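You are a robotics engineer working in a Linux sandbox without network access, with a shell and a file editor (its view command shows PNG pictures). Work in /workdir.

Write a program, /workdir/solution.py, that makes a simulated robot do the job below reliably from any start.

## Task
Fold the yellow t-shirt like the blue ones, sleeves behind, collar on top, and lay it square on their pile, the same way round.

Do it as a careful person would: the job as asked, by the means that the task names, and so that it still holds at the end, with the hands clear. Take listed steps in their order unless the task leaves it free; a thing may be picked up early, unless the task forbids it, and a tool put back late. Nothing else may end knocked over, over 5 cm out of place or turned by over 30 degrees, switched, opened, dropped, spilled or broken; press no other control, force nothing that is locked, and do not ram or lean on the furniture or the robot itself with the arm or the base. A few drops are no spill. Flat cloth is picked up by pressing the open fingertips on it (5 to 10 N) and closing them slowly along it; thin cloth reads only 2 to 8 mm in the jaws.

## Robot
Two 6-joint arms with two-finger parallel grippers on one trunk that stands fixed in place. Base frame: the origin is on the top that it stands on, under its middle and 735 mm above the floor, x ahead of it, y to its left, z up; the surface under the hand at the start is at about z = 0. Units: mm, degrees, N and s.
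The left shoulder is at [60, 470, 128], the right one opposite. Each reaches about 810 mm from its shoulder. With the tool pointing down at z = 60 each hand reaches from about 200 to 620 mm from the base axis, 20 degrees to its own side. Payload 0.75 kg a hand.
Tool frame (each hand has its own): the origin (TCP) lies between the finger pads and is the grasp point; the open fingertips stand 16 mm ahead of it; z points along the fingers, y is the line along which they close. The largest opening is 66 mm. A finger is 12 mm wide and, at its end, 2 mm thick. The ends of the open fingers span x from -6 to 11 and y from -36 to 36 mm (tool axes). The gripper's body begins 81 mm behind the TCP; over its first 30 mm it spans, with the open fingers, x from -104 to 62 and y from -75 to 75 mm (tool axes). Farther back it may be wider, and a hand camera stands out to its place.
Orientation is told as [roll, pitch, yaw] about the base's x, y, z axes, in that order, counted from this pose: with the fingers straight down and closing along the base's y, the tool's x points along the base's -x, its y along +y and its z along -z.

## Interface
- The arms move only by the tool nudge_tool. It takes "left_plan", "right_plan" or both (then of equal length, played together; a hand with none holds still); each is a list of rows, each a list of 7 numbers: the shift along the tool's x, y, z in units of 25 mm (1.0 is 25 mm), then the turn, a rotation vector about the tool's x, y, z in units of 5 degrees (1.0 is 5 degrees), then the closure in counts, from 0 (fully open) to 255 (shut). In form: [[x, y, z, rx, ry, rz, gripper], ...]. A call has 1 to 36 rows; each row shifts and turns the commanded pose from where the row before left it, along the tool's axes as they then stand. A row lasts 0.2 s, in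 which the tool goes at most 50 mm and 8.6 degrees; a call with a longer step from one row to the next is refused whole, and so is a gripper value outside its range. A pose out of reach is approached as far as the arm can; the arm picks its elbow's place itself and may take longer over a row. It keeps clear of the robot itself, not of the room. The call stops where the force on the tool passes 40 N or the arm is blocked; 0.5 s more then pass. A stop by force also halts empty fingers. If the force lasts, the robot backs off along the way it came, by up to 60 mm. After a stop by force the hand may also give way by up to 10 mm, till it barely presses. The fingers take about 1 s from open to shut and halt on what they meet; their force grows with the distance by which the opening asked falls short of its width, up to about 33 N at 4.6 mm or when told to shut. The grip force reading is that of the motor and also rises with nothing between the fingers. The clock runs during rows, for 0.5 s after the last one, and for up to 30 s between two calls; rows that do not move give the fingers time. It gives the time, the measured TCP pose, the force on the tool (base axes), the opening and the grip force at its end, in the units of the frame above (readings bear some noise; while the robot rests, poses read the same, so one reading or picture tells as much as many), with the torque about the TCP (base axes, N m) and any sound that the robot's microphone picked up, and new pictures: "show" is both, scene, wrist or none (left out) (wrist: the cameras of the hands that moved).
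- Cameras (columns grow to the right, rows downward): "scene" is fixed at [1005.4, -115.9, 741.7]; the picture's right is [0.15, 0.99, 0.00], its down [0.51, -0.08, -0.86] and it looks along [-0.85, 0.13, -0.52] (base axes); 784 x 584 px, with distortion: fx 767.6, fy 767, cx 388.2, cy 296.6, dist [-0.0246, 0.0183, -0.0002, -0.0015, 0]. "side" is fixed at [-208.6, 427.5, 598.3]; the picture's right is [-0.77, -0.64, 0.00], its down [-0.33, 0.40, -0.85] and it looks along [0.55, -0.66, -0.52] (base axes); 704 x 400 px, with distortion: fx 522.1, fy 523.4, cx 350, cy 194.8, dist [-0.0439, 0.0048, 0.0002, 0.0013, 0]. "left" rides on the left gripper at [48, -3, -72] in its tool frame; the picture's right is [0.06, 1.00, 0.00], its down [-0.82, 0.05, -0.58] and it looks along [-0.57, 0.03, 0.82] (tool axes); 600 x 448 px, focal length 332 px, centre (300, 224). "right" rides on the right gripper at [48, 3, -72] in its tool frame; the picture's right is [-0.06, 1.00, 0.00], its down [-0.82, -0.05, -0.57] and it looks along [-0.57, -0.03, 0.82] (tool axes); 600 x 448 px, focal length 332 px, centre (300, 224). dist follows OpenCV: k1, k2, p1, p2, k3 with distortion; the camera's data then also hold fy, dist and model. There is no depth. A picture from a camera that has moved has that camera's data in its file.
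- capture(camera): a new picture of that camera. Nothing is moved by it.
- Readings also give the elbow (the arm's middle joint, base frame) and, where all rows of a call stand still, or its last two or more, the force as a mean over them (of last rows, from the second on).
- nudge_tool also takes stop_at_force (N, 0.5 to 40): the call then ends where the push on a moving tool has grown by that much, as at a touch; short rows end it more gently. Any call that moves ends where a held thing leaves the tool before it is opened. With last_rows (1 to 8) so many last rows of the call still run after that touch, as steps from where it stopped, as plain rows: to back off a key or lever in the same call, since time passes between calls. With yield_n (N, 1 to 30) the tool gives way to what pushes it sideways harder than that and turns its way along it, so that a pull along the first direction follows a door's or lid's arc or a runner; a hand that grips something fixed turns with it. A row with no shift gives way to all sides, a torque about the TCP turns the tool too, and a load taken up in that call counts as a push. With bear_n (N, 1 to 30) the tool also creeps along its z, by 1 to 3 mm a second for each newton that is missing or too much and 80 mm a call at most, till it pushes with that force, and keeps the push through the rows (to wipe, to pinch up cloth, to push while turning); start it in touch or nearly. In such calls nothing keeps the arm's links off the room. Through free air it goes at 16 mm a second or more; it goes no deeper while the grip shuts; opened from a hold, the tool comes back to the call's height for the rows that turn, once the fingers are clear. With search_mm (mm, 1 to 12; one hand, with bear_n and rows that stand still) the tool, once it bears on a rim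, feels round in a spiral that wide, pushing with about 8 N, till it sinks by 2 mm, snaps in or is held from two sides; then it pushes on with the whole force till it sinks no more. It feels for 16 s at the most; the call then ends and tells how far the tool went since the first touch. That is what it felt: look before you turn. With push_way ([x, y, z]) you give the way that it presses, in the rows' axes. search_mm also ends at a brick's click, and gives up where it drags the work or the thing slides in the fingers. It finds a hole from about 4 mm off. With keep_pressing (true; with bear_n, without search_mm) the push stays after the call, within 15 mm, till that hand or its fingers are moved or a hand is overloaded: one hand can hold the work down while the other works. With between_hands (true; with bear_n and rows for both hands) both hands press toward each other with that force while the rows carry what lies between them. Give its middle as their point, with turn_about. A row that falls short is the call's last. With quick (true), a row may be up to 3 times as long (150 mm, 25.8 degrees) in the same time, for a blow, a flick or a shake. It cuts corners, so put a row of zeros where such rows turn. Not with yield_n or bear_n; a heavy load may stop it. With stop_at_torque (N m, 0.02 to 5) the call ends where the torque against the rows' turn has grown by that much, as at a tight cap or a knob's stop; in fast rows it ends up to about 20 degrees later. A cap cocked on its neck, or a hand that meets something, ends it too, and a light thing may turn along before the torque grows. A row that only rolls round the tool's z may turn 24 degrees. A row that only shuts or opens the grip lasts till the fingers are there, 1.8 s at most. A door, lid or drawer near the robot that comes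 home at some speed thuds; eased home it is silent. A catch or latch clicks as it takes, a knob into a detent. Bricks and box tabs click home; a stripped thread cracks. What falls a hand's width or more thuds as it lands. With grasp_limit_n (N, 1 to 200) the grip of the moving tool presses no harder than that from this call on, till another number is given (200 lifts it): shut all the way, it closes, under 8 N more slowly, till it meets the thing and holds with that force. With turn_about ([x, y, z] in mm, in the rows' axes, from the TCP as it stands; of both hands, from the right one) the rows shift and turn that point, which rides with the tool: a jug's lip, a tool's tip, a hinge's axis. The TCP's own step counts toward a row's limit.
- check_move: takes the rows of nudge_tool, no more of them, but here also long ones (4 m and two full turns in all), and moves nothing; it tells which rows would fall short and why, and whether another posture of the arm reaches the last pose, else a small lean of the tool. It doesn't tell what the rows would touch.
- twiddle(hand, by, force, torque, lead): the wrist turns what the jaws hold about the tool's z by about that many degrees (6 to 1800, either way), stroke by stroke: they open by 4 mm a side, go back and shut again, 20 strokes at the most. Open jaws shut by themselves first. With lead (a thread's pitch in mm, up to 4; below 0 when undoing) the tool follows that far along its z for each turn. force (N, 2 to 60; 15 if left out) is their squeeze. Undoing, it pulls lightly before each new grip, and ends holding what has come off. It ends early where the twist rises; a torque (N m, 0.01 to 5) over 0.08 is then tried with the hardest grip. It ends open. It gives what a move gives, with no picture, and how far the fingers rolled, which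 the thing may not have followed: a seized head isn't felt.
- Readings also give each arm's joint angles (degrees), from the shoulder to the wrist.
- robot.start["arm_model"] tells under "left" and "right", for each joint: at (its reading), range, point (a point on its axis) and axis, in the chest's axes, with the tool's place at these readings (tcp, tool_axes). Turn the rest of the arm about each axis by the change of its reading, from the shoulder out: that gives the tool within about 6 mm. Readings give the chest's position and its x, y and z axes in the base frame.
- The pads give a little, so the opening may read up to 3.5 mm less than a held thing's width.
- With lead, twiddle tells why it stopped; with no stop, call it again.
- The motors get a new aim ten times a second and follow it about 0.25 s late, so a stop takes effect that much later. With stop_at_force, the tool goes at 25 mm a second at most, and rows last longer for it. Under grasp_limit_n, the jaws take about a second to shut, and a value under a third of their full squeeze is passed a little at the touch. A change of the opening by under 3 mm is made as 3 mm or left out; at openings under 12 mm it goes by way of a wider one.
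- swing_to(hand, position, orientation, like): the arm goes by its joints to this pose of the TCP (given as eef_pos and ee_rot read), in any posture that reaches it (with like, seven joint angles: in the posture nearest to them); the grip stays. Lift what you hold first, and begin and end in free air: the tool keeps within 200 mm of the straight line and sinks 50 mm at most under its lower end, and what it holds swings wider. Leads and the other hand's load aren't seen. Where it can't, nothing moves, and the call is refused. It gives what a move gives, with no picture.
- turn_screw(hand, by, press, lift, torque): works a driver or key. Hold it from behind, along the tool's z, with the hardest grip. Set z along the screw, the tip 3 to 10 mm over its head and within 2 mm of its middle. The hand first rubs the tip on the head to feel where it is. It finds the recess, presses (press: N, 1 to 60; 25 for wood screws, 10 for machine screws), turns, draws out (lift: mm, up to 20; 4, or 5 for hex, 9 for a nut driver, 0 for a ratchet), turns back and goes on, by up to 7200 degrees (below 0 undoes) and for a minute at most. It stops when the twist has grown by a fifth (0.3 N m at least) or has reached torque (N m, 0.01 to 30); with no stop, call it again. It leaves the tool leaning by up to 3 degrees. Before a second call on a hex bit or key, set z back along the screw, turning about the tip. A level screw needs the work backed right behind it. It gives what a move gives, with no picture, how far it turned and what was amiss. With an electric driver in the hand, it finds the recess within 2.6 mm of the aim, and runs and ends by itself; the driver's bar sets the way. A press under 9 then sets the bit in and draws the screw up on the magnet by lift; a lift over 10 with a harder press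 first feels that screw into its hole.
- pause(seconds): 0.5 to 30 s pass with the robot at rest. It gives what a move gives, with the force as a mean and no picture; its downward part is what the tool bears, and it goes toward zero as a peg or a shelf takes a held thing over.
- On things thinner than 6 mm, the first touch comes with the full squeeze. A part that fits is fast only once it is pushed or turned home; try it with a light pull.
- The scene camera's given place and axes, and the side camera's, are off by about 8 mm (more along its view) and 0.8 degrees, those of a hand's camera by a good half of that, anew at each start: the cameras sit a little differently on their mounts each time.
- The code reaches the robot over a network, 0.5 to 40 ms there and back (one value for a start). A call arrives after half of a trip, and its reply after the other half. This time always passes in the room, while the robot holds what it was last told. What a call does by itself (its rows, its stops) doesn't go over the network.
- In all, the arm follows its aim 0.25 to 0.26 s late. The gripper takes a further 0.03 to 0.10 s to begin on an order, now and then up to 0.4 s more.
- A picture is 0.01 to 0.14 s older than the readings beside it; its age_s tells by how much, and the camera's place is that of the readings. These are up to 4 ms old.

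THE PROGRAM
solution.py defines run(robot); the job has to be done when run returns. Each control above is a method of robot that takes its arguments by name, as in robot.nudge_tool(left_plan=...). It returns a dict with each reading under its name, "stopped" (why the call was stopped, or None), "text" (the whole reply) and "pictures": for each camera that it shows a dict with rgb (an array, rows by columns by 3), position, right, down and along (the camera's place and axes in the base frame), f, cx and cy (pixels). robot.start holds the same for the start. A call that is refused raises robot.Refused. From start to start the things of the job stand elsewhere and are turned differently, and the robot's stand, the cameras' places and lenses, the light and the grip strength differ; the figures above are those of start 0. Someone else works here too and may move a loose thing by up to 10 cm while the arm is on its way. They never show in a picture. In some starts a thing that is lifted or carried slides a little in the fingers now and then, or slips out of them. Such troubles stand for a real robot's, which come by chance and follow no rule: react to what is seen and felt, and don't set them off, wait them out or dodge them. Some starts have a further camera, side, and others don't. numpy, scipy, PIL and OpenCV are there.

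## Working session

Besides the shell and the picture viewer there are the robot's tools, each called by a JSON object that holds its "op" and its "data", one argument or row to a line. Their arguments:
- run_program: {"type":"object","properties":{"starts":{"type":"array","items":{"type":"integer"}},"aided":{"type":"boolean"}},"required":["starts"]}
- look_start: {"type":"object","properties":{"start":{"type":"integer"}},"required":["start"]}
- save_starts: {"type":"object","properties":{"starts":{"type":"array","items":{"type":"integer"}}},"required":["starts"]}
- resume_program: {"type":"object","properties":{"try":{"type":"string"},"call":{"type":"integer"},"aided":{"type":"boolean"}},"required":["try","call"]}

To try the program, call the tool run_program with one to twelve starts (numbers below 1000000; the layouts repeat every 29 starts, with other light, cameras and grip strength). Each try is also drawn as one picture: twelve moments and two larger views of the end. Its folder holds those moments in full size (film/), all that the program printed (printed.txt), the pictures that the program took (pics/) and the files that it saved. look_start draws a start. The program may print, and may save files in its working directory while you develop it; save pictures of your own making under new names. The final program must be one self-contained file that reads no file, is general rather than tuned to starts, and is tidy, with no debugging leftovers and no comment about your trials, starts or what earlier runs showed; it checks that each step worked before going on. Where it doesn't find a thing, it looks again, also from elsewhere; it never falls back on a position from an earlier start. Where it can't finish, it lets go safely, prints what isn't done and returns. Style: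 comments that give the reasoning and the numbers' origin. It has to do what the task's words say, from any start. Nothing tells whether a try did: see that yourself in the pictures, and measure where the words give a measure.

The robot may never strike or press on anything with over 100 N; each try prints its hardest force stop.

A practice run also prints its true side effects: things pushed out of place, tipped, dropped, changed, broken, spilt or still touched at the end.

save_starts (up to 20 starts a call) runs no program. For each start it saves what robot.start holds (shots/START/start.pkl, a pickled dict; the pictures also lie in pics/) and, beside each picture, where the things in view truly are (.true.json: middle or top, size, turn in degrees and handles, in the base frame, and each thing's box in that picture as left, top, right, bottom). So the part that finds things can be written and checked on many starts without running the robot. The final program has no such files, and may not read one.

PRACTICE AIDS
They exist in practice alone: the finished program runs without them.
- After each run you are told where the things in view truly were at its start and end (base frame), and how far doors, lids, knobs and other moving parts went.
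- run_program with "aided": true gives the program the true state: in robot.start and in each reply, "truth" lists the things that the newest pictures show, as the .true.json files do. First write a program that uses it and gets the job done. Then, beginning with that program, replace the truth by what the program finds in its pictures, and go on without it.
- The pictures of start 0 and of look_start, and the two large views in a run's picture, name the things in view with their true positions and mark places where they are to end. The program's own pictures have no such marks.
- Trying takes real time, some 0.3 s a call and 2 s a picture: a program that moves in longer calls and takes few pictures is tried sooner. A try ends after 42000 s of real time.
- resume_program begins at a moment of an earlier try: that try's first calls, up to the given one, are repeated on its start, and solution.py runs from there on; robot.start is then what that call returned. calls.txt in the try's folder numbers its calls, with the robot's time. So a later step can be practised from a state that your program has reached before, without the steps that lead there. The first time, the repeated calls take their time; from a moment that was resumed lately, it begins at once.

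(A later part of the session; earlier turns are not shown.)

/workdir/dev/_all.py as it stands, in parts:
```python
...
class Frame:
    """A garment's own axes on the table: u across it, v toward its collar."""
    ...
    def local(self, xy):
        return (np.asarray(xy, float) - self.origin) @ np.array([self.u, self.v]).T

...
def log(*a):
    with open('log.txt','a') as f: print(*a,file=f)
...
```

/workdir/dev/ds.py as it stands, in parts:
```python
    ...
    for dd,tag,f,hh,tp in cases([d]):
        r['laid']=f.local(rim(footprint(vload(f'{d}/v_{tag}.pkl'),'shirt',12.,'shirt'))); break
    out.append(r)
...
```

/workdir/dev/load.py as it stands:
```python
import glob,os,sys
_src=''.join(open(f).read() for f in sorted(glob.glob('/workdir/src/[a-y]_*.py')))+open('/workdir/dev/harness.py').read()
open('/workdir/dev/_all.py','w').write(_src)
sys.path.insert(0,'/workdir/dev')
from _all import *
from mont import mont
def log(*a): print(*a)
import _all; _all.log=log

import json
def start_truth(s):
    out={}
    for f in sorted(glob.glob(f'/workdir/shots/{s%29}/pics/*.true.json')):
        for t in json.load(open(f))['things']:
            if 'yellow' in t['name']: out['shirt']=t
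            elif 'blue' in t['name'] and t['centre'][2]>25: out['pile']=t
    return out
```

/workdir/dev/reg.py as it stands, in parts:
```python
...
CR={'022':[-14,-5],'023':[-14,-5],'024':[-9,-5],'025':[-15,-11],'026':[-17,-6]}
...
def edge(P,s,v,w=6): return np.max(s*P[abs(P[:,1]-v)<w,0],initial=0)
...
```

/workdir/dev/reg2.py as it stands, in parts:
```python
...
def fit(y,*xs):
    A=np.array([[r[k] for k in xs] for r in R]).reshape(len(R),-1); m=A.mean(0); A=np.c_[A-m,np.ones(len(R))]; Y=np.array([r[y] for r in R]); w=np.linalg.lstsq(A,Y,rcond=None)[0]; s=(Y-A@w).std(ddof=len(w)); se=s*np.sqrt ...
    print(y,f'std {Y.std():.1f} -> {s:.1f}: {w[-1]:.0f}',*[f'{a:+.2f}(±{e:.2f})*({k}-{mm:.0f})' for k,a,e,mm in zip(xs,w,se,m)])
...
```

View /workdir/view/a.jpg

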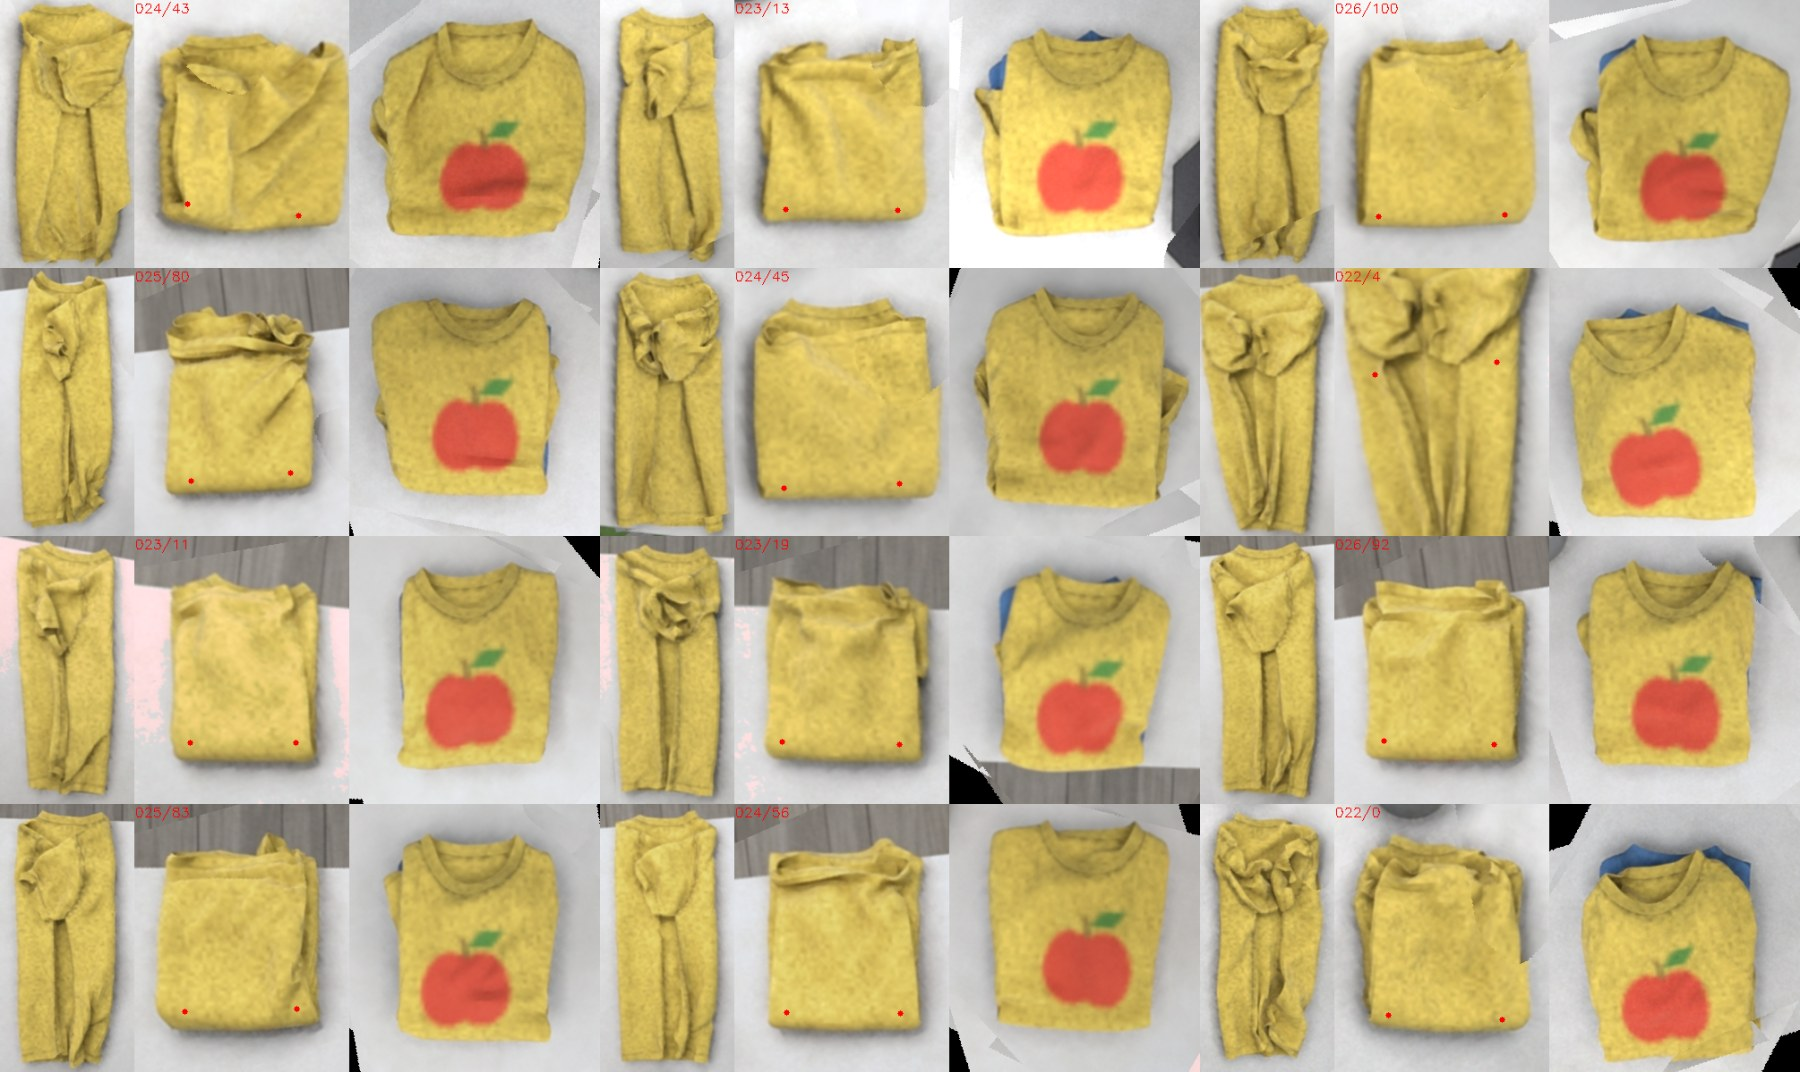

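```bash
cd /workdir && sed -i "s/'shirt',12.,'shirt'))); break/'shirt',50.,'shirt'))); m=re.search(r'TRUTH in pile frame (\\\\{.*?\\\\})',txt); r['true']=m and eval(m[1]); break/" dev/ds.py && python3 dev/ds.py dev/ds.pkl 022 023 024 025 026 && cat >> dev/reg2.py <<'E'
for r,x in zip(D,R):
    c=np.array(r['true']['corners']) if r.get('true') else np.zeros((4,3)); c=c[np.argsort(c[:,1])]
    print(f"{x['name']:14s}",'AB'[int(x['B'])],*[f"{x[f'W{v}']:.0f}" for v in(40,120,200,350)],'|',*[f"{x[f'K{v}']:.0f}" for v in(-80,-30,20,60)],'|',*[f"{x[f'L{v}']-x[f'K{v}']:3.0f}" for v in(-80,-30,20,60)],f"| {x['Lmax']:.0f} true",abs(c[0,0]-c[1,0]),abs(c[2,0]-c[3,0]))
E
python3 dev/reg2.py | tail -62
```

```text
51
K std 12.1 -> 5.4: 167 +0.22(±0.09)*(W40-142) -0.04(±0.15)*(W120-155) +0.55(±0.19)*(W280-156) +0.20(±0.12)*(W350-159) +5.06(±1.78)*(B-0)
L-80 std 15.6 -> 11.0: 175 +0.12(±0.20)*(W40-142) -0.52(±0.51)*(W120-155) +1.24(±0.50)*(W200-158) +0.07(±0.14)*(W350-159) +11.13(±3.73)*(B-0)
L-80 std 15.6 -> 10.0: 175 +0.80(±0.17)*(K-80-165) -0.23(±0.40)*(K20-171) +0.33(±0.35)*(K60-171) +8.47(±2.92)*(B-0)
L-30 std 17.0 -> 12.5: 189 +0.20(±0.22)*(W40-142) -0.60(±0.58)*(W120-155) +1.25(±0.57)*(W200-158) +0.06(±0.16)*(W350-159) +13.84(±4.24)*(B-0)
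L-30 std 17.0 -> 10.9: 189 +0.70(±0.19)*(K-80-165) +0.02(±0.44)*(K20-171) +0.23(±0.38)*(K60-171) +10.54(±3.19)*(B-0)
L20 std 17.7 -> 14.0: 201 +0.16(±0.25)*(W40-142) -0.17(±0.65)*(W120-155) +0.78(±0.64)*(W200-158) +0.20(±0.18)*(W350-159) +9.26(±4.77)*(B-0)
L20 std 17.7 -> 11.4: 201 +0.70(±0.19)*(K-80-165) +0.24(±0.45)*(K20-171) +0.16(±0.39)*(K60-171) +6.05(±3.31)*(B-0)
L60 std 17.2 -> 15.0: 195 +0.13(±0.27)*(W40-142) -0.47(±0.69)*(W120-155) +1.14(±0.68)*(W200-158) +0.13(±0.19)*(W350-159) +0.97(±5.08)*(B-0)
L60 std 17.2 -> 11.9: 195 +0.79(±0.20)*(K-80-165) -0.67(±0.47)*(K20-171) +1.03(±0.41)*(K60-171) -3.28(±3.46)*(B-0)
Lmax std 17.1 -> 13.7: 206 +0.11(±0.24)*(W40-142) -0.10(±0.63)*(W120-155) +0.80(±0.62)*(W200-158) +0.17(±0.18)*(W350-159) +5.79(±4.64)*(B-0)
Lmax std 17.1 -> 11.0: 206 +0.74(±0.19)*(K-80-165) +0.07(±0.44)*(K20-171) +0.30(±0.38)*(K60-171) +3.17(±3.19)*(B-0)
022_start0     B 129 165 169 170 | 173 175 177 180 |   9  19  16  -1 | 199 true 167 153
022_start1     A 153 161 170 166 | 177 178 181 180 |   2  21  30  20 | 211 true 162 188
022_start11    A 148 146 146 185 | 160 169 202 194 |   3  12   0  -4 | 203 true 152 137
022_start20    A 146 158 156 158 | 161 161 164 164 |   4  21  26   3 | 190 true 137 164
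022_start26    B 122 148 157 166 | 165 166 169 171 |  14  22  22  10 | 194 true 169 175
022_start4     A 118 140 160 184 | 147 161 170 177 |  48  34  28  20 | 201 true 186 185
022_start8     A 156 158 164 172 | 172 170 166 166 |   3  14  31  29 | 202 true 167 185
022_start9     B 133 157 160 159 | 166 166 168 161 |   9  23  24   9 | 194 true 157 171
023_start0     B 141 163 160 164 | 168 170 169 168 |  19  32  45  38 | 216 true 177 196
023_start11    A 129 140 152 158 | 158 157 162 164 |  -1   5  11  11 | 176 true 149 168
023_start13    B 157 168 168 156 | 169 169 177 175 |  20  34  31  13 | 210 true 175 228
023_start19    A 154 170 172 177 | 172 172 178 172 | -15  -4  10  12 | 196 true 152 165
023_start2     A 160 176 178 155 | 191 184 179 175 |   4  25  45  60 | 236 true 187 233
023_start3     B 147 160 159 150 | 164 160 160 159 |   2  11  26  19 | 187 true 150 168
023_start6     A 120 147 154 169 | 160 166 170 180 |  -5   8  31  28 | 209 true 130 195
024_start34    A 154 166 164 143 | 170 162 159 164 |  19  27  41  36 | 202 true 179 173
024_start36    B 146 163 156 138 | 155 164 166 163 |  23  27  30  10 | 196 true 158 196
024_start41    A 134 156 159 170 | 171 173 178 175 |  13  15  31  30 | 214 true 170 174
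024_start43    B 160 171 166 156 | 173 179 178 176 |  33  45  65  45 | 243 true 177 214
024_start44    A 142 156 164 176 | 177 176 184 187 |  19  42  40  39 | 232 true 180 183
024_start45    B 177 175 169 168 | 179 190 189 185 |  21  22  44  17 | 233 true 191 182
024_start46    B 120 151 165 186 | 180 189 195 192 |  20  24  26  27 | 223 true 191 193
024_start47    A 112 139 152 145 | 160 153 154 153 |   5  23  38  28 | 201 true 153 174
024_start50    B 117 146 158 166 | 172 176 177 176 |  16  19  32  33 | 212 true 171 181
024_start52    A 151 158 162 185 | 178 186 195 196 |   3  13  22  26 | 223 true 181 194
024_start56    A 154 164 167 166 | 170 167 171 169 |  -4  11  20  30 | 202 true 165 199
024_start57    B 164 184 182 180 | 191 188 191 190 |  11  34  43  30 | 237 true 185 194
025_start60    A 130 136 143 166 | 171 176 180 177 |  17  22  35  20 | 216 true 173 180
025_start62    A 118 132 134 134 | 140 141 149 146 |  11  27  24  22 | 178 true 148 158
025_start64    A 124 136 142 154 | 146 155 164 164 |  11  23  26  19 | 194 true 142 162
025_start68    B 144 151 151 154 | 159 164 165 161 |   8  12  18  17 | 185 true 150 145
025_start72    B 148 162 161 144 | 167 176 180 181 |  10  29  33  24 | 213 true 161 167
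025_start73    A 172 179 175 168 | 184 181 179 175 |   5  19  38  28 | 217 true 171 153
025_start77    A 136 142 148 156 | 156 160 160 154 |  -9   8  36  32 | 197 true 134 163
025_start80    A 127 144 151 134 | 155 153 146 147 |  16  39  60  61 | 211 true 167 188
025_start82    B 168 172 170 165 | 178 178 178 177 |   5  15  24  17 | 206 true 169 184
025_start83    A 133 154 158 162 | 166 164 168 164 |  -5   4  17  29 | 194 true 161 167
025_start84    B 162 150 148 132 | 159 169 179 184 |  12  24  25  25 | 210 true 150 177
025_start87    B 142 153 141 117 | 143 145 161 174 |  17  28  31  12 | 197 true 144 141
026_start100   B 156 170 172 167 | 182 184 186 180 |  15  42  57  35 | 249 true 176 206
026_start103   B 115 142 148 142 | 153 153 151 147 |   8  28  44  41 | 197 true 143 162
026_start105   A 116 128 140 146 | 153 158 161 161 |  24  30  38  37 | 203 true 161 178
026_start107   A 148 158 163 171 | 171 173 173 174 |   1   7  16  18 | 193 true 166 160
026_start88    A 142 143 142 140 | 143 142 144 147 |   7  20  22  23 | 173 true 147 150
026_start90    B 150 162 162 156 | 168 173 174 172 |  18  32  39  44 | 218 true 162 185
026_start92    A 142 157 159 169 | 164 169 176 180 |   4   1   7  19 | 200 true 163 173
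026_start94    B 159 153 148 143 | 150 159 165 170 |  23  28  26   2 | 193 true 151 157
026_start95    A 141 138 141 134 | 144 144 147 140 |   6  10  17  34 | 177 true 137 138
026_start96    B 157 178 176 181 | 181 186 196 196 |  12  19  27  24 | 227 true 181 204
026_start98    A 130 140 150 180 | 155 167 183 191 |  -1   6  11  13 | 204 true 143 195
026_start99    A 132 139 144 140 | 146 150 150 150 |  13  24  33  18 | 187 true 146 155
```

```bash
cd /workdir && cat > dev/reg3.py <<'E'
import io,contextlib
with contextlib.redirect_stdout(io.StringIO()): exec(open('/workdir/dev/reg2.py').read())
for r,x in zip(D,R):
    # index of the look at which side +1 begins
    i=[k for k,es in enumerate(r['ends']) if any(e and np.ravel(e[0])[0]>0 for e in es)][0]
    F=Frame(*r['frames'][i]); P=F.local(r['rims'][i]); run_=r['d'][5:8]
    for v in(40,120,200,280,350): x[f'e{v}']=edge(P,-1,v); x[f'c{v}']=94+np.interp(v,[0,395],CR[run_])
    x['steps1']=i; x['steps2']=len(r['ends'])-1-i
    x['comp2']=(x['comp']+x['dcomp'])/2; x['sh2']=(x['sh']+x['dsh'])/2; x['sl2']=(x['sl']+x['dsl'])/2
    x['comp1']=x['comp']-x['comp2']; x['sh1']=x['sh']-x['sh2']; x['sl1']=x['sl']-x['sl2']
    x['Lc']=(x['L-30']+x['L20']+x['L-80']+x['L60'])/4; x['Wm']=np.mean([x[f'W{v}'] for v in(120,200,280,350)]); x['em']=np.mean([x[f'e{v}'] for v in(120,200,280,350)]); x['cm']=np.mean([x[f'c{v}'] for v in(120,200,280,350)])
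    x['trap']=x['Lmax']-x['L-80']
for v in(40,120,200,280,350): fit(f'e{v}',f'c{v}','comp1','sh1','sl1','steps1'); fit(f'W{v}',f'e{v}',f'c{v}','comp2','sh2','sl2','steps2')
fit('Wm','em','cm','comp2','sh2','sl2'); fit('Wm','cm','comp','sh','sl','B'); fit('Lc','Wm','W40','B'); fit('Lc','K','B'); fit('Lc','em','cm','comp2','sh2','B'); fit('Lc','cm','comp','sh','B')
fit('trap','W40','W200','W350','B','sh')
print([(x['steps1'],x['steps2']) for x in R if x['B']],[(x['steps1'],x['steps2']) for x in R if not x['B']])
E
python3 dev/reg3.py
```

```text
e40 std 10.1 -> 10.7: 66 -0.06(±0.56)*(c40-81) +0.14(±0.22)*(comp1-6) +0.03(±0.10)*(sh1-16) -0.10(±0.13)*(sl1-27) +4.41(±11.27)*(steps1-1)
W40 std 16.2 -> 14.9: 142 +0.71(±0.21)*(e40-66) +0.36(±0.80)*(c40-81) -0.07(±0.28)*(comp2-7) -0.00(±0.13)*(sh2-19) -0.12(±0.15)*(sl2-28) +3.10(±2.45)*(steps2-2)
e120 std 6.8 -> 7.1: 73 +0.24(±0.42)*(c120-82) -0.13(±0.15)*(comp1-6) +0.02(±0.07)*(sh1-16) -0.04(±0.08)*(sl1-27) +1.06(±7.45)*(steps1-1)
W120 std 13.2 -> 8.5: 155 +1.26(±0.18)*(e120-73) +1.19(±0.52)*(c120-82) -0.07(±0.16)*(comp2-7) -0.01(±0.07)*(sh2-19) -0.15(±0.08)*(sl2-28) +3.63(±1.40)*(steps2-2)
e200 std 5.9 -> 5.5: 74 +0.21(±0.35)*(c200-84) -0.34(±0.11)*(comp1-6) +0.01(±0.05)*(sh1-16) +0.02(±0.07)*(sl1-27) +3.42(±5.78)*(steps1-1)
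W200 std 11.0 -> 6.7: 158 +1.12(±0.17)*(e200-74) +1.45(±0.45)*(c200-84) -0.16(±0.13)*(comp2-7) +0.03(±0.06)*(sh2-19) -0.15(±0.07)*(sl2-28) +1.57(±1.11)*(steps2-2)
e280 std 7.0 -> 6.0: 73 +0.19(±0.39)*(c280-85) -0.48(±0.13)*(comp1-6) +0.08(±0.06)*(sh1-16) +0.04(±0.07)*(sl1-27) +5.56(±6.35)*(steps1-1)
W280 std 12.1 -> 7.6: 156 +0.75(±0.16)*(e280-73) +1.33(±0.52)*(c280-85) -0.50(±0.15)*(comp2-7) +0.14(±0.06)*(sh2-19) -0.09(±0.08)*(sl2-28) +0.09(±1.25)*(steps2-2)
e350 std 9.4 -> 7.7: 74 +0.45(±0.48)*(c350-87) -0.70(±0.16)*(comp1-6) +0.16(±0.07)*(sh1-16) +0.08(±0.09)*(sl1-27) +4.64(±8.11)*(steps1-1)
W350 std 16.0 -> 8.5: 159 +0.80(±0.14)*(e350-74) +1.01(±0.57)*(c350-87) -0.70(±0.17)*(comp2-7) +0.29(±0.07)*(sh2-19) -0.06(±0.09)*(sl2-28) -1.76(±1.41)*(steps2-2)
Wm std 11.3 -> 6.1: 157 +1.08(±0.15)*(em-74) +1.32(±0.42)*(cm-85) -0.31(±0.12)*(comp2-7) +0.09(±0.05)*(sh2-19) -0.14(±0.06)*(sl2-28)
Wm std 11.3 -> 7.9: 157 +1.51(±0.53)*(cm-85) -0.39(±0.10)*(comp-13) +0.11(±0.04)*(sh-35) -0.10(±0.06)*(sl-55) +4.16(±2.26)*(B-0)
Lc std 15.7 -> 11.6: 190 +0.83(±0.17)*(Wm-157) +0.03(±0.12)*(W40-142) +7.92(±3.38)*(B-0)
Lc std 15.7 -> 9.5: 190 +0.98(±0.11)*(K-167) +4.95(±2.77)*(B-0)
Lc std 15.7 -> 13.8: 190 +0.41(±0.34)*(em-74) +1.83(±0.95)*(cm-85) -0.19(±0.23)*(comp2-7) +0.17(±0.12)*(sh2-19) +10.46(±4.08)*(B-0)
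Lc std 15.7 -> 13.7: 190 +1.83(±0.93)*(cm-85) -0.25(±0.15)*(comp-13) +0.12(±0.07)*(sh-35) +11.13(±3.88)*(B-0)
trap std 10.1 -> 10.1: 30 +0.11(±0.11)*(W40-142) +0.03(±0.22)*(W200-158) -0.08(±0.14)*(W350-159) -4.73(±3.14)*(B-0) +0.11(±0.06)*(sh-35)
[(1, 2), (1, 2), (1, 2), (1, 2), (1, 2), (1, 2), (1, 3), (1, 2), (1, 1), (1, 2), (1, 2), (1, 1), (1, 4), (1, 2), (1, 1), (1, 2), (1, 2), (1, 2), (1, 1), (1, 2), (1, 2), (1, 2)] [(1, 1), (1, 1), (2, 5), (1, 1), (1, 1), (1, 1), (1, 1), (1, 4), (1, 1), (1, 1), (1, 1), (1, 1), (1, 1), (1, 1), (1, 1), (1, 1), (1, 1), (1, 1), (1, 1), (1, 1), (1, 1), (1, 1), (1, 1), (1, 1), (1, 1), (1, 1), (1, 1), (1, 1), (1, 2)]
```

```bash
cd /workdir && cat > dev/reg4.py <<'E'
import io,contextlib
with contextlib.redirect_stdout(io.StringIO()): exec(open('/workdir/dev/reg3.py').read())
for r,x in zip(D,R):
    txt=open(r['d']+'/log.txt').read().split('MEASURE')[0]; p=re.findall('PINCH.*',txt)[-1]; w=[float(a) for a in re.findall(r' w([\d.]+)',p)]
    x['wmin']=min(w); x['wsum']=sum(w); x['gain']=x['Lc']-x['K']; x['gmax']=x['Lmax']-x['K']; x['cost']=float(re.findall(r'TURNING_PLAN (\d+)',txt)[-1]); x['run']=int(r['d'][5:8])
    t=np.array([[float(a),float(b)] for a,b in re.findall(r'tip\[\s*(-?[\d.]+)\s+(-?[\d.]+)',p)]); x['margin']=x['K-80']-np.linalg.norm(t[0]-t[1])
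    x['pause']=float(x['run']==26 and int(r['d'].split('start')[1])%2==0)
    x['len']=np.ptp(r['laid'][:,1]); x['offu']=(r['laid'][:,0].max()+r['laid'][:,0].min())/2; x['offv']=(r['laid'][:,1].max()+r['laid'][:,1].min())/2
R[:]=[x for x in R if x['name']!='022_start4']
for k in('wmin','wsum','cost','margin','pause','sh','sl','KL','W40','W350','run'): fit('gain',k,'B')
fit('gain','wsum','sh','B','sl'); fit('gmax','wsum','sh','B','sl')
for k in range(22,27): print(k,*[f"{y} {np.mean(v):.0f}±{np.std(v):.0f}" for y in('gain','gmax','trap','len','offu','offv','margin') for v in[[x[y] for x in R if x['run']==k]]])
E
python3 dev/reg4.py; python3 dev/laid.py 300 6 'runs/026_*'
```

```text
gain std 9.5 -> 9.3: 23 -1.60(±1.63)*(wmin-6) +5.06(±2.66)*(B-0)
gain std 9.5 -> 9.4: 23 -0.35(±1.09)*(wsum-14) +5.16(±2.71)*(B-0)
gain std 9.5 -> 9.3: 23 -0.04(±0.06)*(cost-97) +5.21(±2.67)*(B-0)
gain std 9.5 -> 9.4: 23 -0.15(±0.41)*(margin-44) +6.19(±3.60)*(B-0)
gain std 9.5 -> 9.4: 23 -0.64(±3.85)*(pause-0) +5.35(±2.69)*(B-0)
gain std 9.5 -> 9.4: 23 -0.02(±0.05)*(sh-34) +5.26(±2.68)*(B-0)
gain std 9.5 -> 9.4: 23 -0.01(±0.06)*(sl-54) +5.37(±2.72)*(B-0)
gain std 9.5 -> 9.3: 23 +0.05(±0.05)*(KL-209) +4.94(±2.67)*(B-0)
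gain std 9.5 -> 9.4: 23 -0.00(±0.09)*(W40-142) +5.32(±2.74)*(B-0)
gain std 9.5 -> 9.1: 23 -0.15(±0.08)*(W350-159) +4.90(±2.59)*(B-0)
gain std 9.5 -> 9.2: 23 +1.40(±0.97)*(run-24) +5.37(±2.62)*(B-0)
gain std 9.5 -> 9.6: 23 -0.38(±1.13)*(wsum-14) -0.01(±0.05)*(sh-34) +5.19(±2.80)*(B-0) -0.01(±0.06)*(sl-54)
gmax std 10.9 -> 11.4: 39 -0.35(±1.34)*(wsum-14) +0.03(±0.06)*(sh-34) +3.21(±3.32)*(B-0) -0.00(±0.08)*(sl-54)
22 gain 17±2 gmax 30±2 trap 25±8 len 234±10 offu -1±7 offv -20±7 margin 44±5
23 gain 20±12 gmax 36±13 trap 32±12 len 227±4 offu 5±4 offv -2±6 margin 43±3
24 gain 28±9 gmax 44±10 trap 30±8 len 241±10 offu 2±7 offv 5±5 margin 45±4
25 gain 23±9 gmax 39±10 trap 33±8 len 232±6 offu -3±6 offv 3±6 margin 45±5
26 gain 23±9 gmax 39±11 trap 32±10 len 232±5 offu -1±8 offv -1±6 margin 43±4
```

View /workdir/view/a.jpg

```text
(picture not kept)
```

```bash
cd /workdir && for r in 022_start0 023_start0; do echo "=== $r"; sed -n '/^def fold_in_half/,/^def stack/p' runs/$r/solution.py | sed -n '/^def fold_in_half/,/^$/p;/def act/,/def folded/p;/^def turning_plan/,/return/p' | head -60; sed -n '/^def laying_stops/,/^def /p' runs/$r/solution.py | tail -10;  sed -n '/^def stack/,/^def /p' runs/$r/solution.py | sed -n '/def act/,/until_done/p'; done
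```

```text
=== 022_start0
def fold_in_half(bench, forward):
    """Carries the hem up to the collar. The front of the chest stays on the table and so stays smooth."""
    def act(bite):
    def act(bite):
        strip = Block(bench.mask, forward)
        strip = Block(bench.mask, forward)
        frame, corners = strip.frame, [strip.corner(side, -1) for side in (-1, 1)]
        frame, corners = strip.frame, [strip.corner(side, -1) for side in (-1, 1)]
        grips, opening = edge_grips(frame.place(corners), bench.outline, bite)
        grips, opening = edge_grips(frame.place(corners), bench.outline, bite)
        half = np.linalg.norm(grips[0][0] - grips[1][0]) / 2 + 2
        half = np.linalg.norm(grips[0][0] - grips[1][0]) / 2 + 2
        # The hem ends just short of the collar's top; turning the packet over draws it back further.
        # The hem ends just short of the collar's top; turning the packet over draws it back further.
        ways = [folding_stops(xy, frame.place((side * half, strip.reach[3] - 25)), bearing(frame.v), 22)
        ways = [folding_stops(xy, frame.place((side * half, strip.reach[3] - 25)), bearing(frame.v), 22)
                for side, (xy, _) in zip((-1, 1), grips)]
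                for side, (xy, _) in zip((-1, 1), grips)]
        plan = bench.plan(ways, 35.0)
        plan = bench.plan(ways, 35.0)
        bench.pinch(plan, opening)
        bench.pinch(plan, opening)
        bench.lay_down(plan)
        bench.lay_down(plan)


    def folded():
def turning_plan(bench, packet, bite):
    """Lifts the packet by the corners of its fold and lays it face up on the pile. Returns the plan and the opening."""
    pile, frame, depth = bench.table.pile, packet.frame, packet.reach[[1, 3]].sum()
    grips, opening = edge_grips(frame.place([packet.corner(side, -1) for side in (-1, 1)]), bench.outline, bite + 4)
    half, closing = np.linalg.norm(grips[0][0] - grips[1][0]) / 2 + 2, bearing(frame.v)
    fold_edge, raised = Frame(pile.frame.place((0, 8 - pile.length / 2)), pile.frame.v), [0, 0, pile.height + 10, 0, 0, 0, 0]
    ways = [approach(xy, closing, 2) + [stop(xy + 45 * frame.v, 100, closing, 0, 1.0),
                                        stop(xy + 0.7 * depth * frame.v, depth + pile.height + 25, closing)]
            + [point + raised for point in laying_stops(fold_edge, -side * half, depth, 20, closing, 20)]
            for side, (xy, _) in zip((-1, 1), grips)]
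    return bench.plan(ways, 30.0), opening + 6
    drawn out straight. closing: the hand's present closing direction."""
    closing = near_bearing(bearing(frame.v), closing, 180)
    pitch = 35 * np.sign(heading(closing) @ frame.v)
    return [stop(frame.place((u, depth + drag)), depth + 25, closing),
            stop(frame.place((u, depth + drag - 50)), depth - 30, closing),
            stop(frame.place((u, 45)), z + 30, closing, pitch, 1.0)] + \
        withdrawal(frame.place((u, 0)), z, closing, pitch, -15 * frame.v)


def edge_grips(corners, outline, bite):
=== 023_start0
def fold_in_half(bench, forward):
    """Carries the hem up to the collar. The front of the chest stays on the table and so stays smooth."""
    def act(bite):
    def act(bite):
        strip = Block(bench.mask, forward)
        strip = Block(bench.mask, forward)
        frame, corners = strip.frame, [strip.corner(side, -1) for side in (-1, 1)]
        frame, corners = strip.frame, [strip.corner(side, -1) for side in (-1, 1)]
        grips, opening = edge_grips(frame.place(corners), bench.outline, bite)
        grips, opening = edge_grips(frame.place(corners), bench.outline, bite)
        half = np.linalg.norm(grips[0][0] - grips[1][0]) / 2 + 2
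        half = np.linalg.norm(grips[0][0] - grips[1][0]) / 2 + 2
        # The fold comes midway between the hem's two places, and that is to be a pile's length from the top.
        # The fold comes midway between the hem's two places, and that is to be a pile's length from the top.
        end = 2 * (strip.reach[3] - bench.table.pile.length) + strip.reach[1]
        end = 2 * (strip.reach[3] - bench.table.pile.length) + strip.reach[1]
        ways = [folding_stops(xy, frame.place((side * half, min(end, strip.reach[3] - 22))), bearing(frame.v), 22)
        ways = [folding_stops(xy, frame.place((side * half, min(end, strip.reach[3] - 22))), bearing(frame.v), 22)
                for side, (xy, _) in zip((-1, 1), grips)]
                for side, (xy, _) in zip((-1, 1), grips)]
        plan = bench.plan(ways, 35.0)
        plan = bench.plan(ways, 35.0)
        bench.pinch(plan, opening)
        bench.pinch(plan, opening)
        bench.lay_down(plan)
        bench.lay_down(plan)


    def folded():
def turning_plan(bench, packet, bite):
    """Lifts the packet by the corners of its fold and lays it face up on the pile. Returns the plan and the opening."""
    pile, frame, depth = bench.table.pile, packet.frame, packet.reach[[1, 3]].sum()
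    grips, opening = edge_grips(frame.place([packet.corner(side, -1) for side in (-1, 1)]), bench.outline, bite + 4)
    half, closing = np.linalg.norm(grips[0][0] - grips[1][0]) / 2 + 2, bearing(frame.v)
    # The fold comes to lie 28 mm beyond the fingertips. The pile's top reads up to 10 mm too low.
    spot, top = Frame(pile.frame.place((0, 28 - pile.length / 2)), pile.frame.v), pile.height + 10
    ways = [approach(xy, closing, 2) + [stop(xy + 45 * frame.v, 100, closing, 0, EASY),
                                        stop(xy + 0.7 * depth * frame.v, top + depth + 15, closing)]
            + laying_stops(spot, -side * half, depth, 10, closing, top, 20)
            for side, (xy, _) in zip((-1, 1), grips)]
    return bench.plan(ways, 30.0), opening + 6
    is drawn out straight. closing: the hand's present closing direction; z: where it lets go."""
    closing = near_bearing(bearing(frame.v), closing, 180)
    pitch = 35 * np.sign(heading(closing) @ frame.v)
    return [stop(frame.place((u, depth + drag)), floor + depth + 25, closing),
            stop(frame.place((u, depth + drag - 50)), floor + depth - 30, closing),
            stop(frame.place((u, 45)), floor + z + 30, closing, pitch, EASY)] + \
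        withdrawal(frame.place((u, 0)), floor + z, closing, pitch, -15 * frame.v)


def edge_grips(corners, outline, bite):
```

```bash
cd /workdir && for s in 98 103; do echo == $s; grep -m1 '^PILE' runs/026_start$s/log.txt; sed -n '/bring_back call/,$p' runs/026_start$s/log.txt | grep -v '^  c' | cut -c1-170; done; tail -22 runs/026_start103/log.txt | cut -c1-250; cat src/c_move.py
```

```text
== 98
PILE [288. 373.] -156 187.5971916230328 221.64536376317267 37.0 [[-212.0, -644.0], [506.0, 698.0]]
LOOK 8 bring_back call 297 area 410 print 110 block 180 229 [102. 117.  93. 122.] 0.88 [[[335, 100, 61], [404, 226, 69], [222, 334, 52], [147, 171, 46]], [171, 267, 44], 
PUSHING_PLAN ['left'] cost 2 to [347. 180.] 160 (1.6s)
FOUND [341. 179.] 162 TRUE [([349, 185, 31], 162), ([345, 184, 10], 159)]
PUSHING_PLAN ['left'] cost 15 to [333. 375.] -158 (1.8s)
FOUND [339. 366.] -159 TRUE [([341, 373, 31], -158), ([338, 369, 10], -160)]
PUSHING_PLAN ['left'] cost 29 to [293. 347.] -156 (1.7s)
FOUND [300. 352.] -156 TRUE [([301, 358, 31], -155), ([305, 356, 10], -158)]
PUSHING_PLAN ['left'] cost 1 to [305. 338.] -159 (2.1s)
FOUND [305. 335.] -159 TRUE [([307, 342, 31], -159), ([310, 343, 10], -161)]
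PUSHING_PLAN ['left'] cost 1 to [300. 349.] -156 (2.0s)
FOUND [305. 335.] -159 TRUE [([306, 342, 31], -158), ([309, 344, 10], -160)]
PUSHING_PLAN ['left'] cost 1 to [299. 349.] -156 (1.8s)
FOUND [305. 335.] -160 TRUE [([306, 342, 31], -158), ([309, 344, 10], -160)]
PUSHING_PLAN ['left'] cost 1 to [299. 349.] -157 (1.9s)
FOUND [302. 340.] -159 TRUE [([304, 348, 31], -158), ([307, 349, 10], -160)]
TROUBLE Trouble('the pile is not back in its place') ['succeeds', 'bring_back']
END call 378 min 81 [([304, 348, 31], -158), ([307, 349, 10], -160)]
== 103
PILE [ 156. -190.] -12 188.5154027633653 223.16369371232815 31.0 [[-164.0, -590.0], [554.0, 690.0]]
LOOK 12 bring_back call 317 area 383 print 108 block 175 223 [ 90. 113.  93. 118.] 0.9 [[[347, -86, 54], [131, -132, 65], [180, -269, 61], [363, -229, 43]], [354, -135, 4
PUSHING_PLAN ['right'] cost 2 to [ 104. -191.] 1 (1.7s)
FOUND [  91. -197.] 6 TRUE [([107, -195, 31], 2), ([108, -194, 10], 0)]
PUSHING_PLAN ['right'] cost 7 to [ 240. -200.] -8 (2.1s)
FOUND [ 227. -193.] -1 TRUE [([244, -195, 31], -5), ([244, -195, 10], -6)]
PUSHING_PLAN ['right'] cost 1 to [ 128. -183.] -11 (2.0s)
FOUND [ 120. -175.] -9 TRUE [([137, -179, 31], -13), ([134, -177, 10], -14)]
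PUSHING_PLAN ['right'] cost 194 to [ 154. -182.] -12 (1.9s)
TROUBLE Trouble('an arm was stopped on its way') ['succeeds', 'bring_back', 'push', 'go_to_start', 'travel', 'travel', 'travel', 'travel']
END call 355 min 80 [([137, -179, 31], -13), ([134, -177, 10], -14)]
  c334 t=610.8 (+2.6 sim, 2 real) 9  r:[136, -84, 378] F[-4, -10, -10] w66.0 
  c336 t=616.3 (+5.5 sim, 5 real) 25  r:[257, -204, 363] F[2, 8, 5] w66.0 
  c338 t=617.6 (+1.3 sim, 1 real) 4  r:[350, -325, 364] F[2, 0, -5] w66.0 
FOUND [ 227. -193.] -1 TRUE [([244, -195, 31], -5), ([244, -195, 10], -6)]
PUSHING_PLAN ['right'] cost 1 to [ 128. -183.] -11 (2.0s)
  c340 t=624.1 (+6.5 sim, 5 real) 18  r:[384, -239, 158] F[-1, 1, 4] w66.0 
  c341 t=625.8 (+1.7 sim, 2 real) 6  r:[381, -242, 30] F[2, 0, 4] w66.0 
  c342 t=629.1 (+3.3 sim, 45 real) 14  r:[250, -252, 24] F[8, 5, -3] w66.0 
  c343 t=631.2 (+2.1 sim, 12 real) 7  r:[277, -257, 142] F[1, 1, -6] w66.0 
  c344 t=633.7 (+2.5 sim, 2 real) 9  r:[-11, -252, 362] F[0, 1, -4] w66.0 
  c346 t=638.0 (+4.3 sim, 3 real) 19  r:[143, -189, 372] F[1, -6, -5] w66.0 
  c348 t=639.4 (+1.4 sim, 1 real) 4  r:[272, -111, 371] F[-3, -12, -10] w66.0 
FOUND [ 120. -175.] -9 TRUE [([137, -179, 31], -13), ([134, -177, 10], -14)]
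PUSHING_PLAN ['right'] cost 194 to [ 154. -182.] -12 (1.9s)
  c350 t=649.4 (+10.0 sim, 8 real) 36  r:[50, -94, 174] F[0, -1, 1] w66.0 
  c351 t=650.1 (+0.7 sim, 1 real) 2  r:[30, -95, 165] F[2, -4, 0] w66.0 ["right hand out of reach, approached as far as the arm can: row 1 (row 1: the arm would meet the robot's body; short by 20.0 mm and 2.0 degrees)"]
  c352 t=650.8 (+0.7 sim, 1 real) 2  r:[30, -95, 164] F[2, -5, 0] w66.0 ["right hand out of reach, approached as far as the arm can: row 1 (row 1: the arm would meet the robot's body; short by 30.0 mm and 4.0 degrees)"]
  c353 t=651.6 (+0.8 sim, 1 real) 2  r:[30, -95, 164] F[1, -4, -1] w66.0 ["right hand out of reach, approached as far as the arm can: row 1 (row 1: the arm would meet the robot's body; short by 30.0 mm and 4.0 degrees)"]
  c354 t=652.3 (+0.7 sim, 1 real) 2  r:[30, -95, 164] F[2, -4, 0] w66.0 ["right hand out of reach, approached as far as the arm can: row 1 (row 1: the arm would meet the robot's body; short by 31.0 mm and 4.0 degrees)"]
TROUBLE Trouble('an arm was stopped on its way') ['succeeds', 'bring_back', 'push', 'go_to_start', 'travel', 'travel', 'travel', 'travel']
  c355 t=655.4 (+3.1 sim, 2 real) 13  r:[342, -399, 337] F[4, 1, 4] w66.0 
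END call 355 min 80 [([137, -179, 31], -13), ([134, -177, 10], -14)]


# ------------------------------------------------------------------ moving

# Poses (joint angles, the same for both arms) that spread each joint widely while the
# camera keeps the middle of the table in view: that tells the zero errors apart.
CALIBRATION_POSES = np.array([
    [40, 15, 65, 15, 105, -30], [85, 5, 50, -50, 110, -115], [75, -50, 140, -30, 45, -65],
    [85, -30, 115, -50, 65, -60], [-30, -50, 140, 80, 110, 90], [-10, 5, 75, 75, 100, 120],
    [20, 15, 85, 60, 85, 125], [50, -30, 130, 35, 40, 100], [55, -35, 125, 50, 35, 125],
    [25, -60, 150, 65, 40, 140]], float)
# Poses from which the two cameras between them see the whole table past their fingers.
SURVEY_POSES = np.array([[69, -15, 77, -18, 83, -139], [50, -10, 77, -29, 97, -125]], float)
# Out of the way: over the table's end, fingers 300 mm up.
REST_POSE = np.array([15, -20, 90, 0, 95, 0], float)


def clearance(joints, floor):
    """The least room that the arms have: to each other, the robot's fixed parts, and a
    level floor at this height."""
    balls = {hand: arm_balls(hand, q) for hand, q in joints.items()}
    room = [gap(*balls.values())] if len(balls) > 1 else []
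    for b in balls.values():
        room += [gap(b[:-5], FIXED_BALLS), (b[:-5, 2] - b[:-5, 3]).min() - floor]
    return min(room)


def travel(arms, goals, floor=110.0, retries=3):
    """Takes empty hands to joint angles through free air and opens them: straight there if that is
    clear, else one after the other, else by way of the rest pose."""
    now = {hand: arms.joints(hand) for hand in HANDS}
    end = {**now, **goals}

    def resting(pose, hands):
        # The wrist may go on rolling toward its goal meanwhile.
        return {h: np.r_[REST_POSE[:5], (now[h][5] + end[h][5]) / 2] if h in hands else pose[h] for h in HANDS}

    routes = [[end]] + [[{**now, hand: end[hand]}, end] for hand in goals]
    routes += [[resting(now, goals), end]] + [[resting(now, HANDS), end]]
    routes += [[resting(now, HANDS), resting(end, [hand]), end] for hand in HANDS]

    def room(route):
        return min(clearance({h: a[h] + (b[h] - a[h]) * t for h in HANDS}, floor)
                   for a, b in zip([now] + route, route) for t in np.linspace(0, 1, 9))

    enough = min(15.0, clearance(now, floor) - 3, clearance(end, floor) - 3)
    route = next((r for r in routes if room(r) >= enough), None) or max(routes, key=room)
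    moving = [h for h in HANDS if arms.closure[h] or any(np.abs(pose[h] - now[h]).max() > 0.5 for pose in route)]
    if moving and not arms.play({h: [pose[h] for pose in route] for h in moving}, {h: 0 for h in moving}):
        # Close to its body the robot bends the rows to keep clear; from there the way is planned anew.
        if arms.met_something() or not retries:
            raise Trouble("an arm was stopped on its way")
        travel(arms, goals, floor, retries - 1)


class Eyes:
    """Takes the hand pictures."""

    def __init__(self, arms):
        self.arms = arms
        self.fingers = {}

    def mark(self, views):
        for hand in HANDS:
            if hand not in self.fingers:
                self.fingers[hand] = own_fingers([v for v in views if v.hand == hand])
        for view in views:
            mark_clear(self.arms, view, self.fingers[view.hand])
            mark_colours(view)
        return views

    def tour(self, poses, cameras=HANDS):
        views = []
        for goals in poses:
            travel(self.arms, goals)
            views += [self.arms.shoot(hand) for hand in cameras]
        return self.mark(views)

    def tour_round(self):
        return self.tour([{hand: q for hand in HANDS} for q in CALIBRATION_POSES])

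    def calibrate(self):
        views = self.tour_round()
        calibrate(self.arms, views)
        return views

    def survey(self):
        return self.tour([{hand: q for hand in HANDS} for q in SURVEY_POSES])

    def inspect(self, frame):
        """Three pictures of the pile from the nearer arm: from above its middle and above two opposite
        corners. Seen from straight above, an edge shows in its true place whatever its height."""
        hand = min(HANDS, key=lambda h: np.linalg.norm(frame.origin - shoulder(h)[:2]))

        def above(u, v):
            """The cheapest free pose with the camera over this place, and its cost."""
            options = []
            for shift, height, top in itertools.product(((0, 0), (80, 0), (-80, 0), (0, 80), (0, -80)), (450, 390),
                                                        range(0, 360, 20)):
                # Aimed 70 mm beyond, the pile shows where the gap between the fingers is wide.
                q = inverse(hand, *camera_pose(hand, at(frame.place((u, v)) + shift, height),
                                               at(frame.origin + 70 * heading(top)), top))
                if slack(q) >= 5:
                    options.append((np.linalg.norm(shift) / 20 + (450 - height) / 60 + (abs(q[5]) + abs(q[3])) / 90,
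                                    {hand: q, OTHER[hand]: REST_POSE}))
            options.sort(key=lambda option: option[0])
            return next((option for option in options if clearance(option[1], 130) > 20), (100.0, None))

        poses = min(([above(-u, -135), above(0, 0), above(u, 135)] for u in (-115, 115)),
                    key=lambda diagonal: sum(cost for cost, _ in diagonal))
        return self.tour([pose for _, pose in poses if pose], [hand])
```

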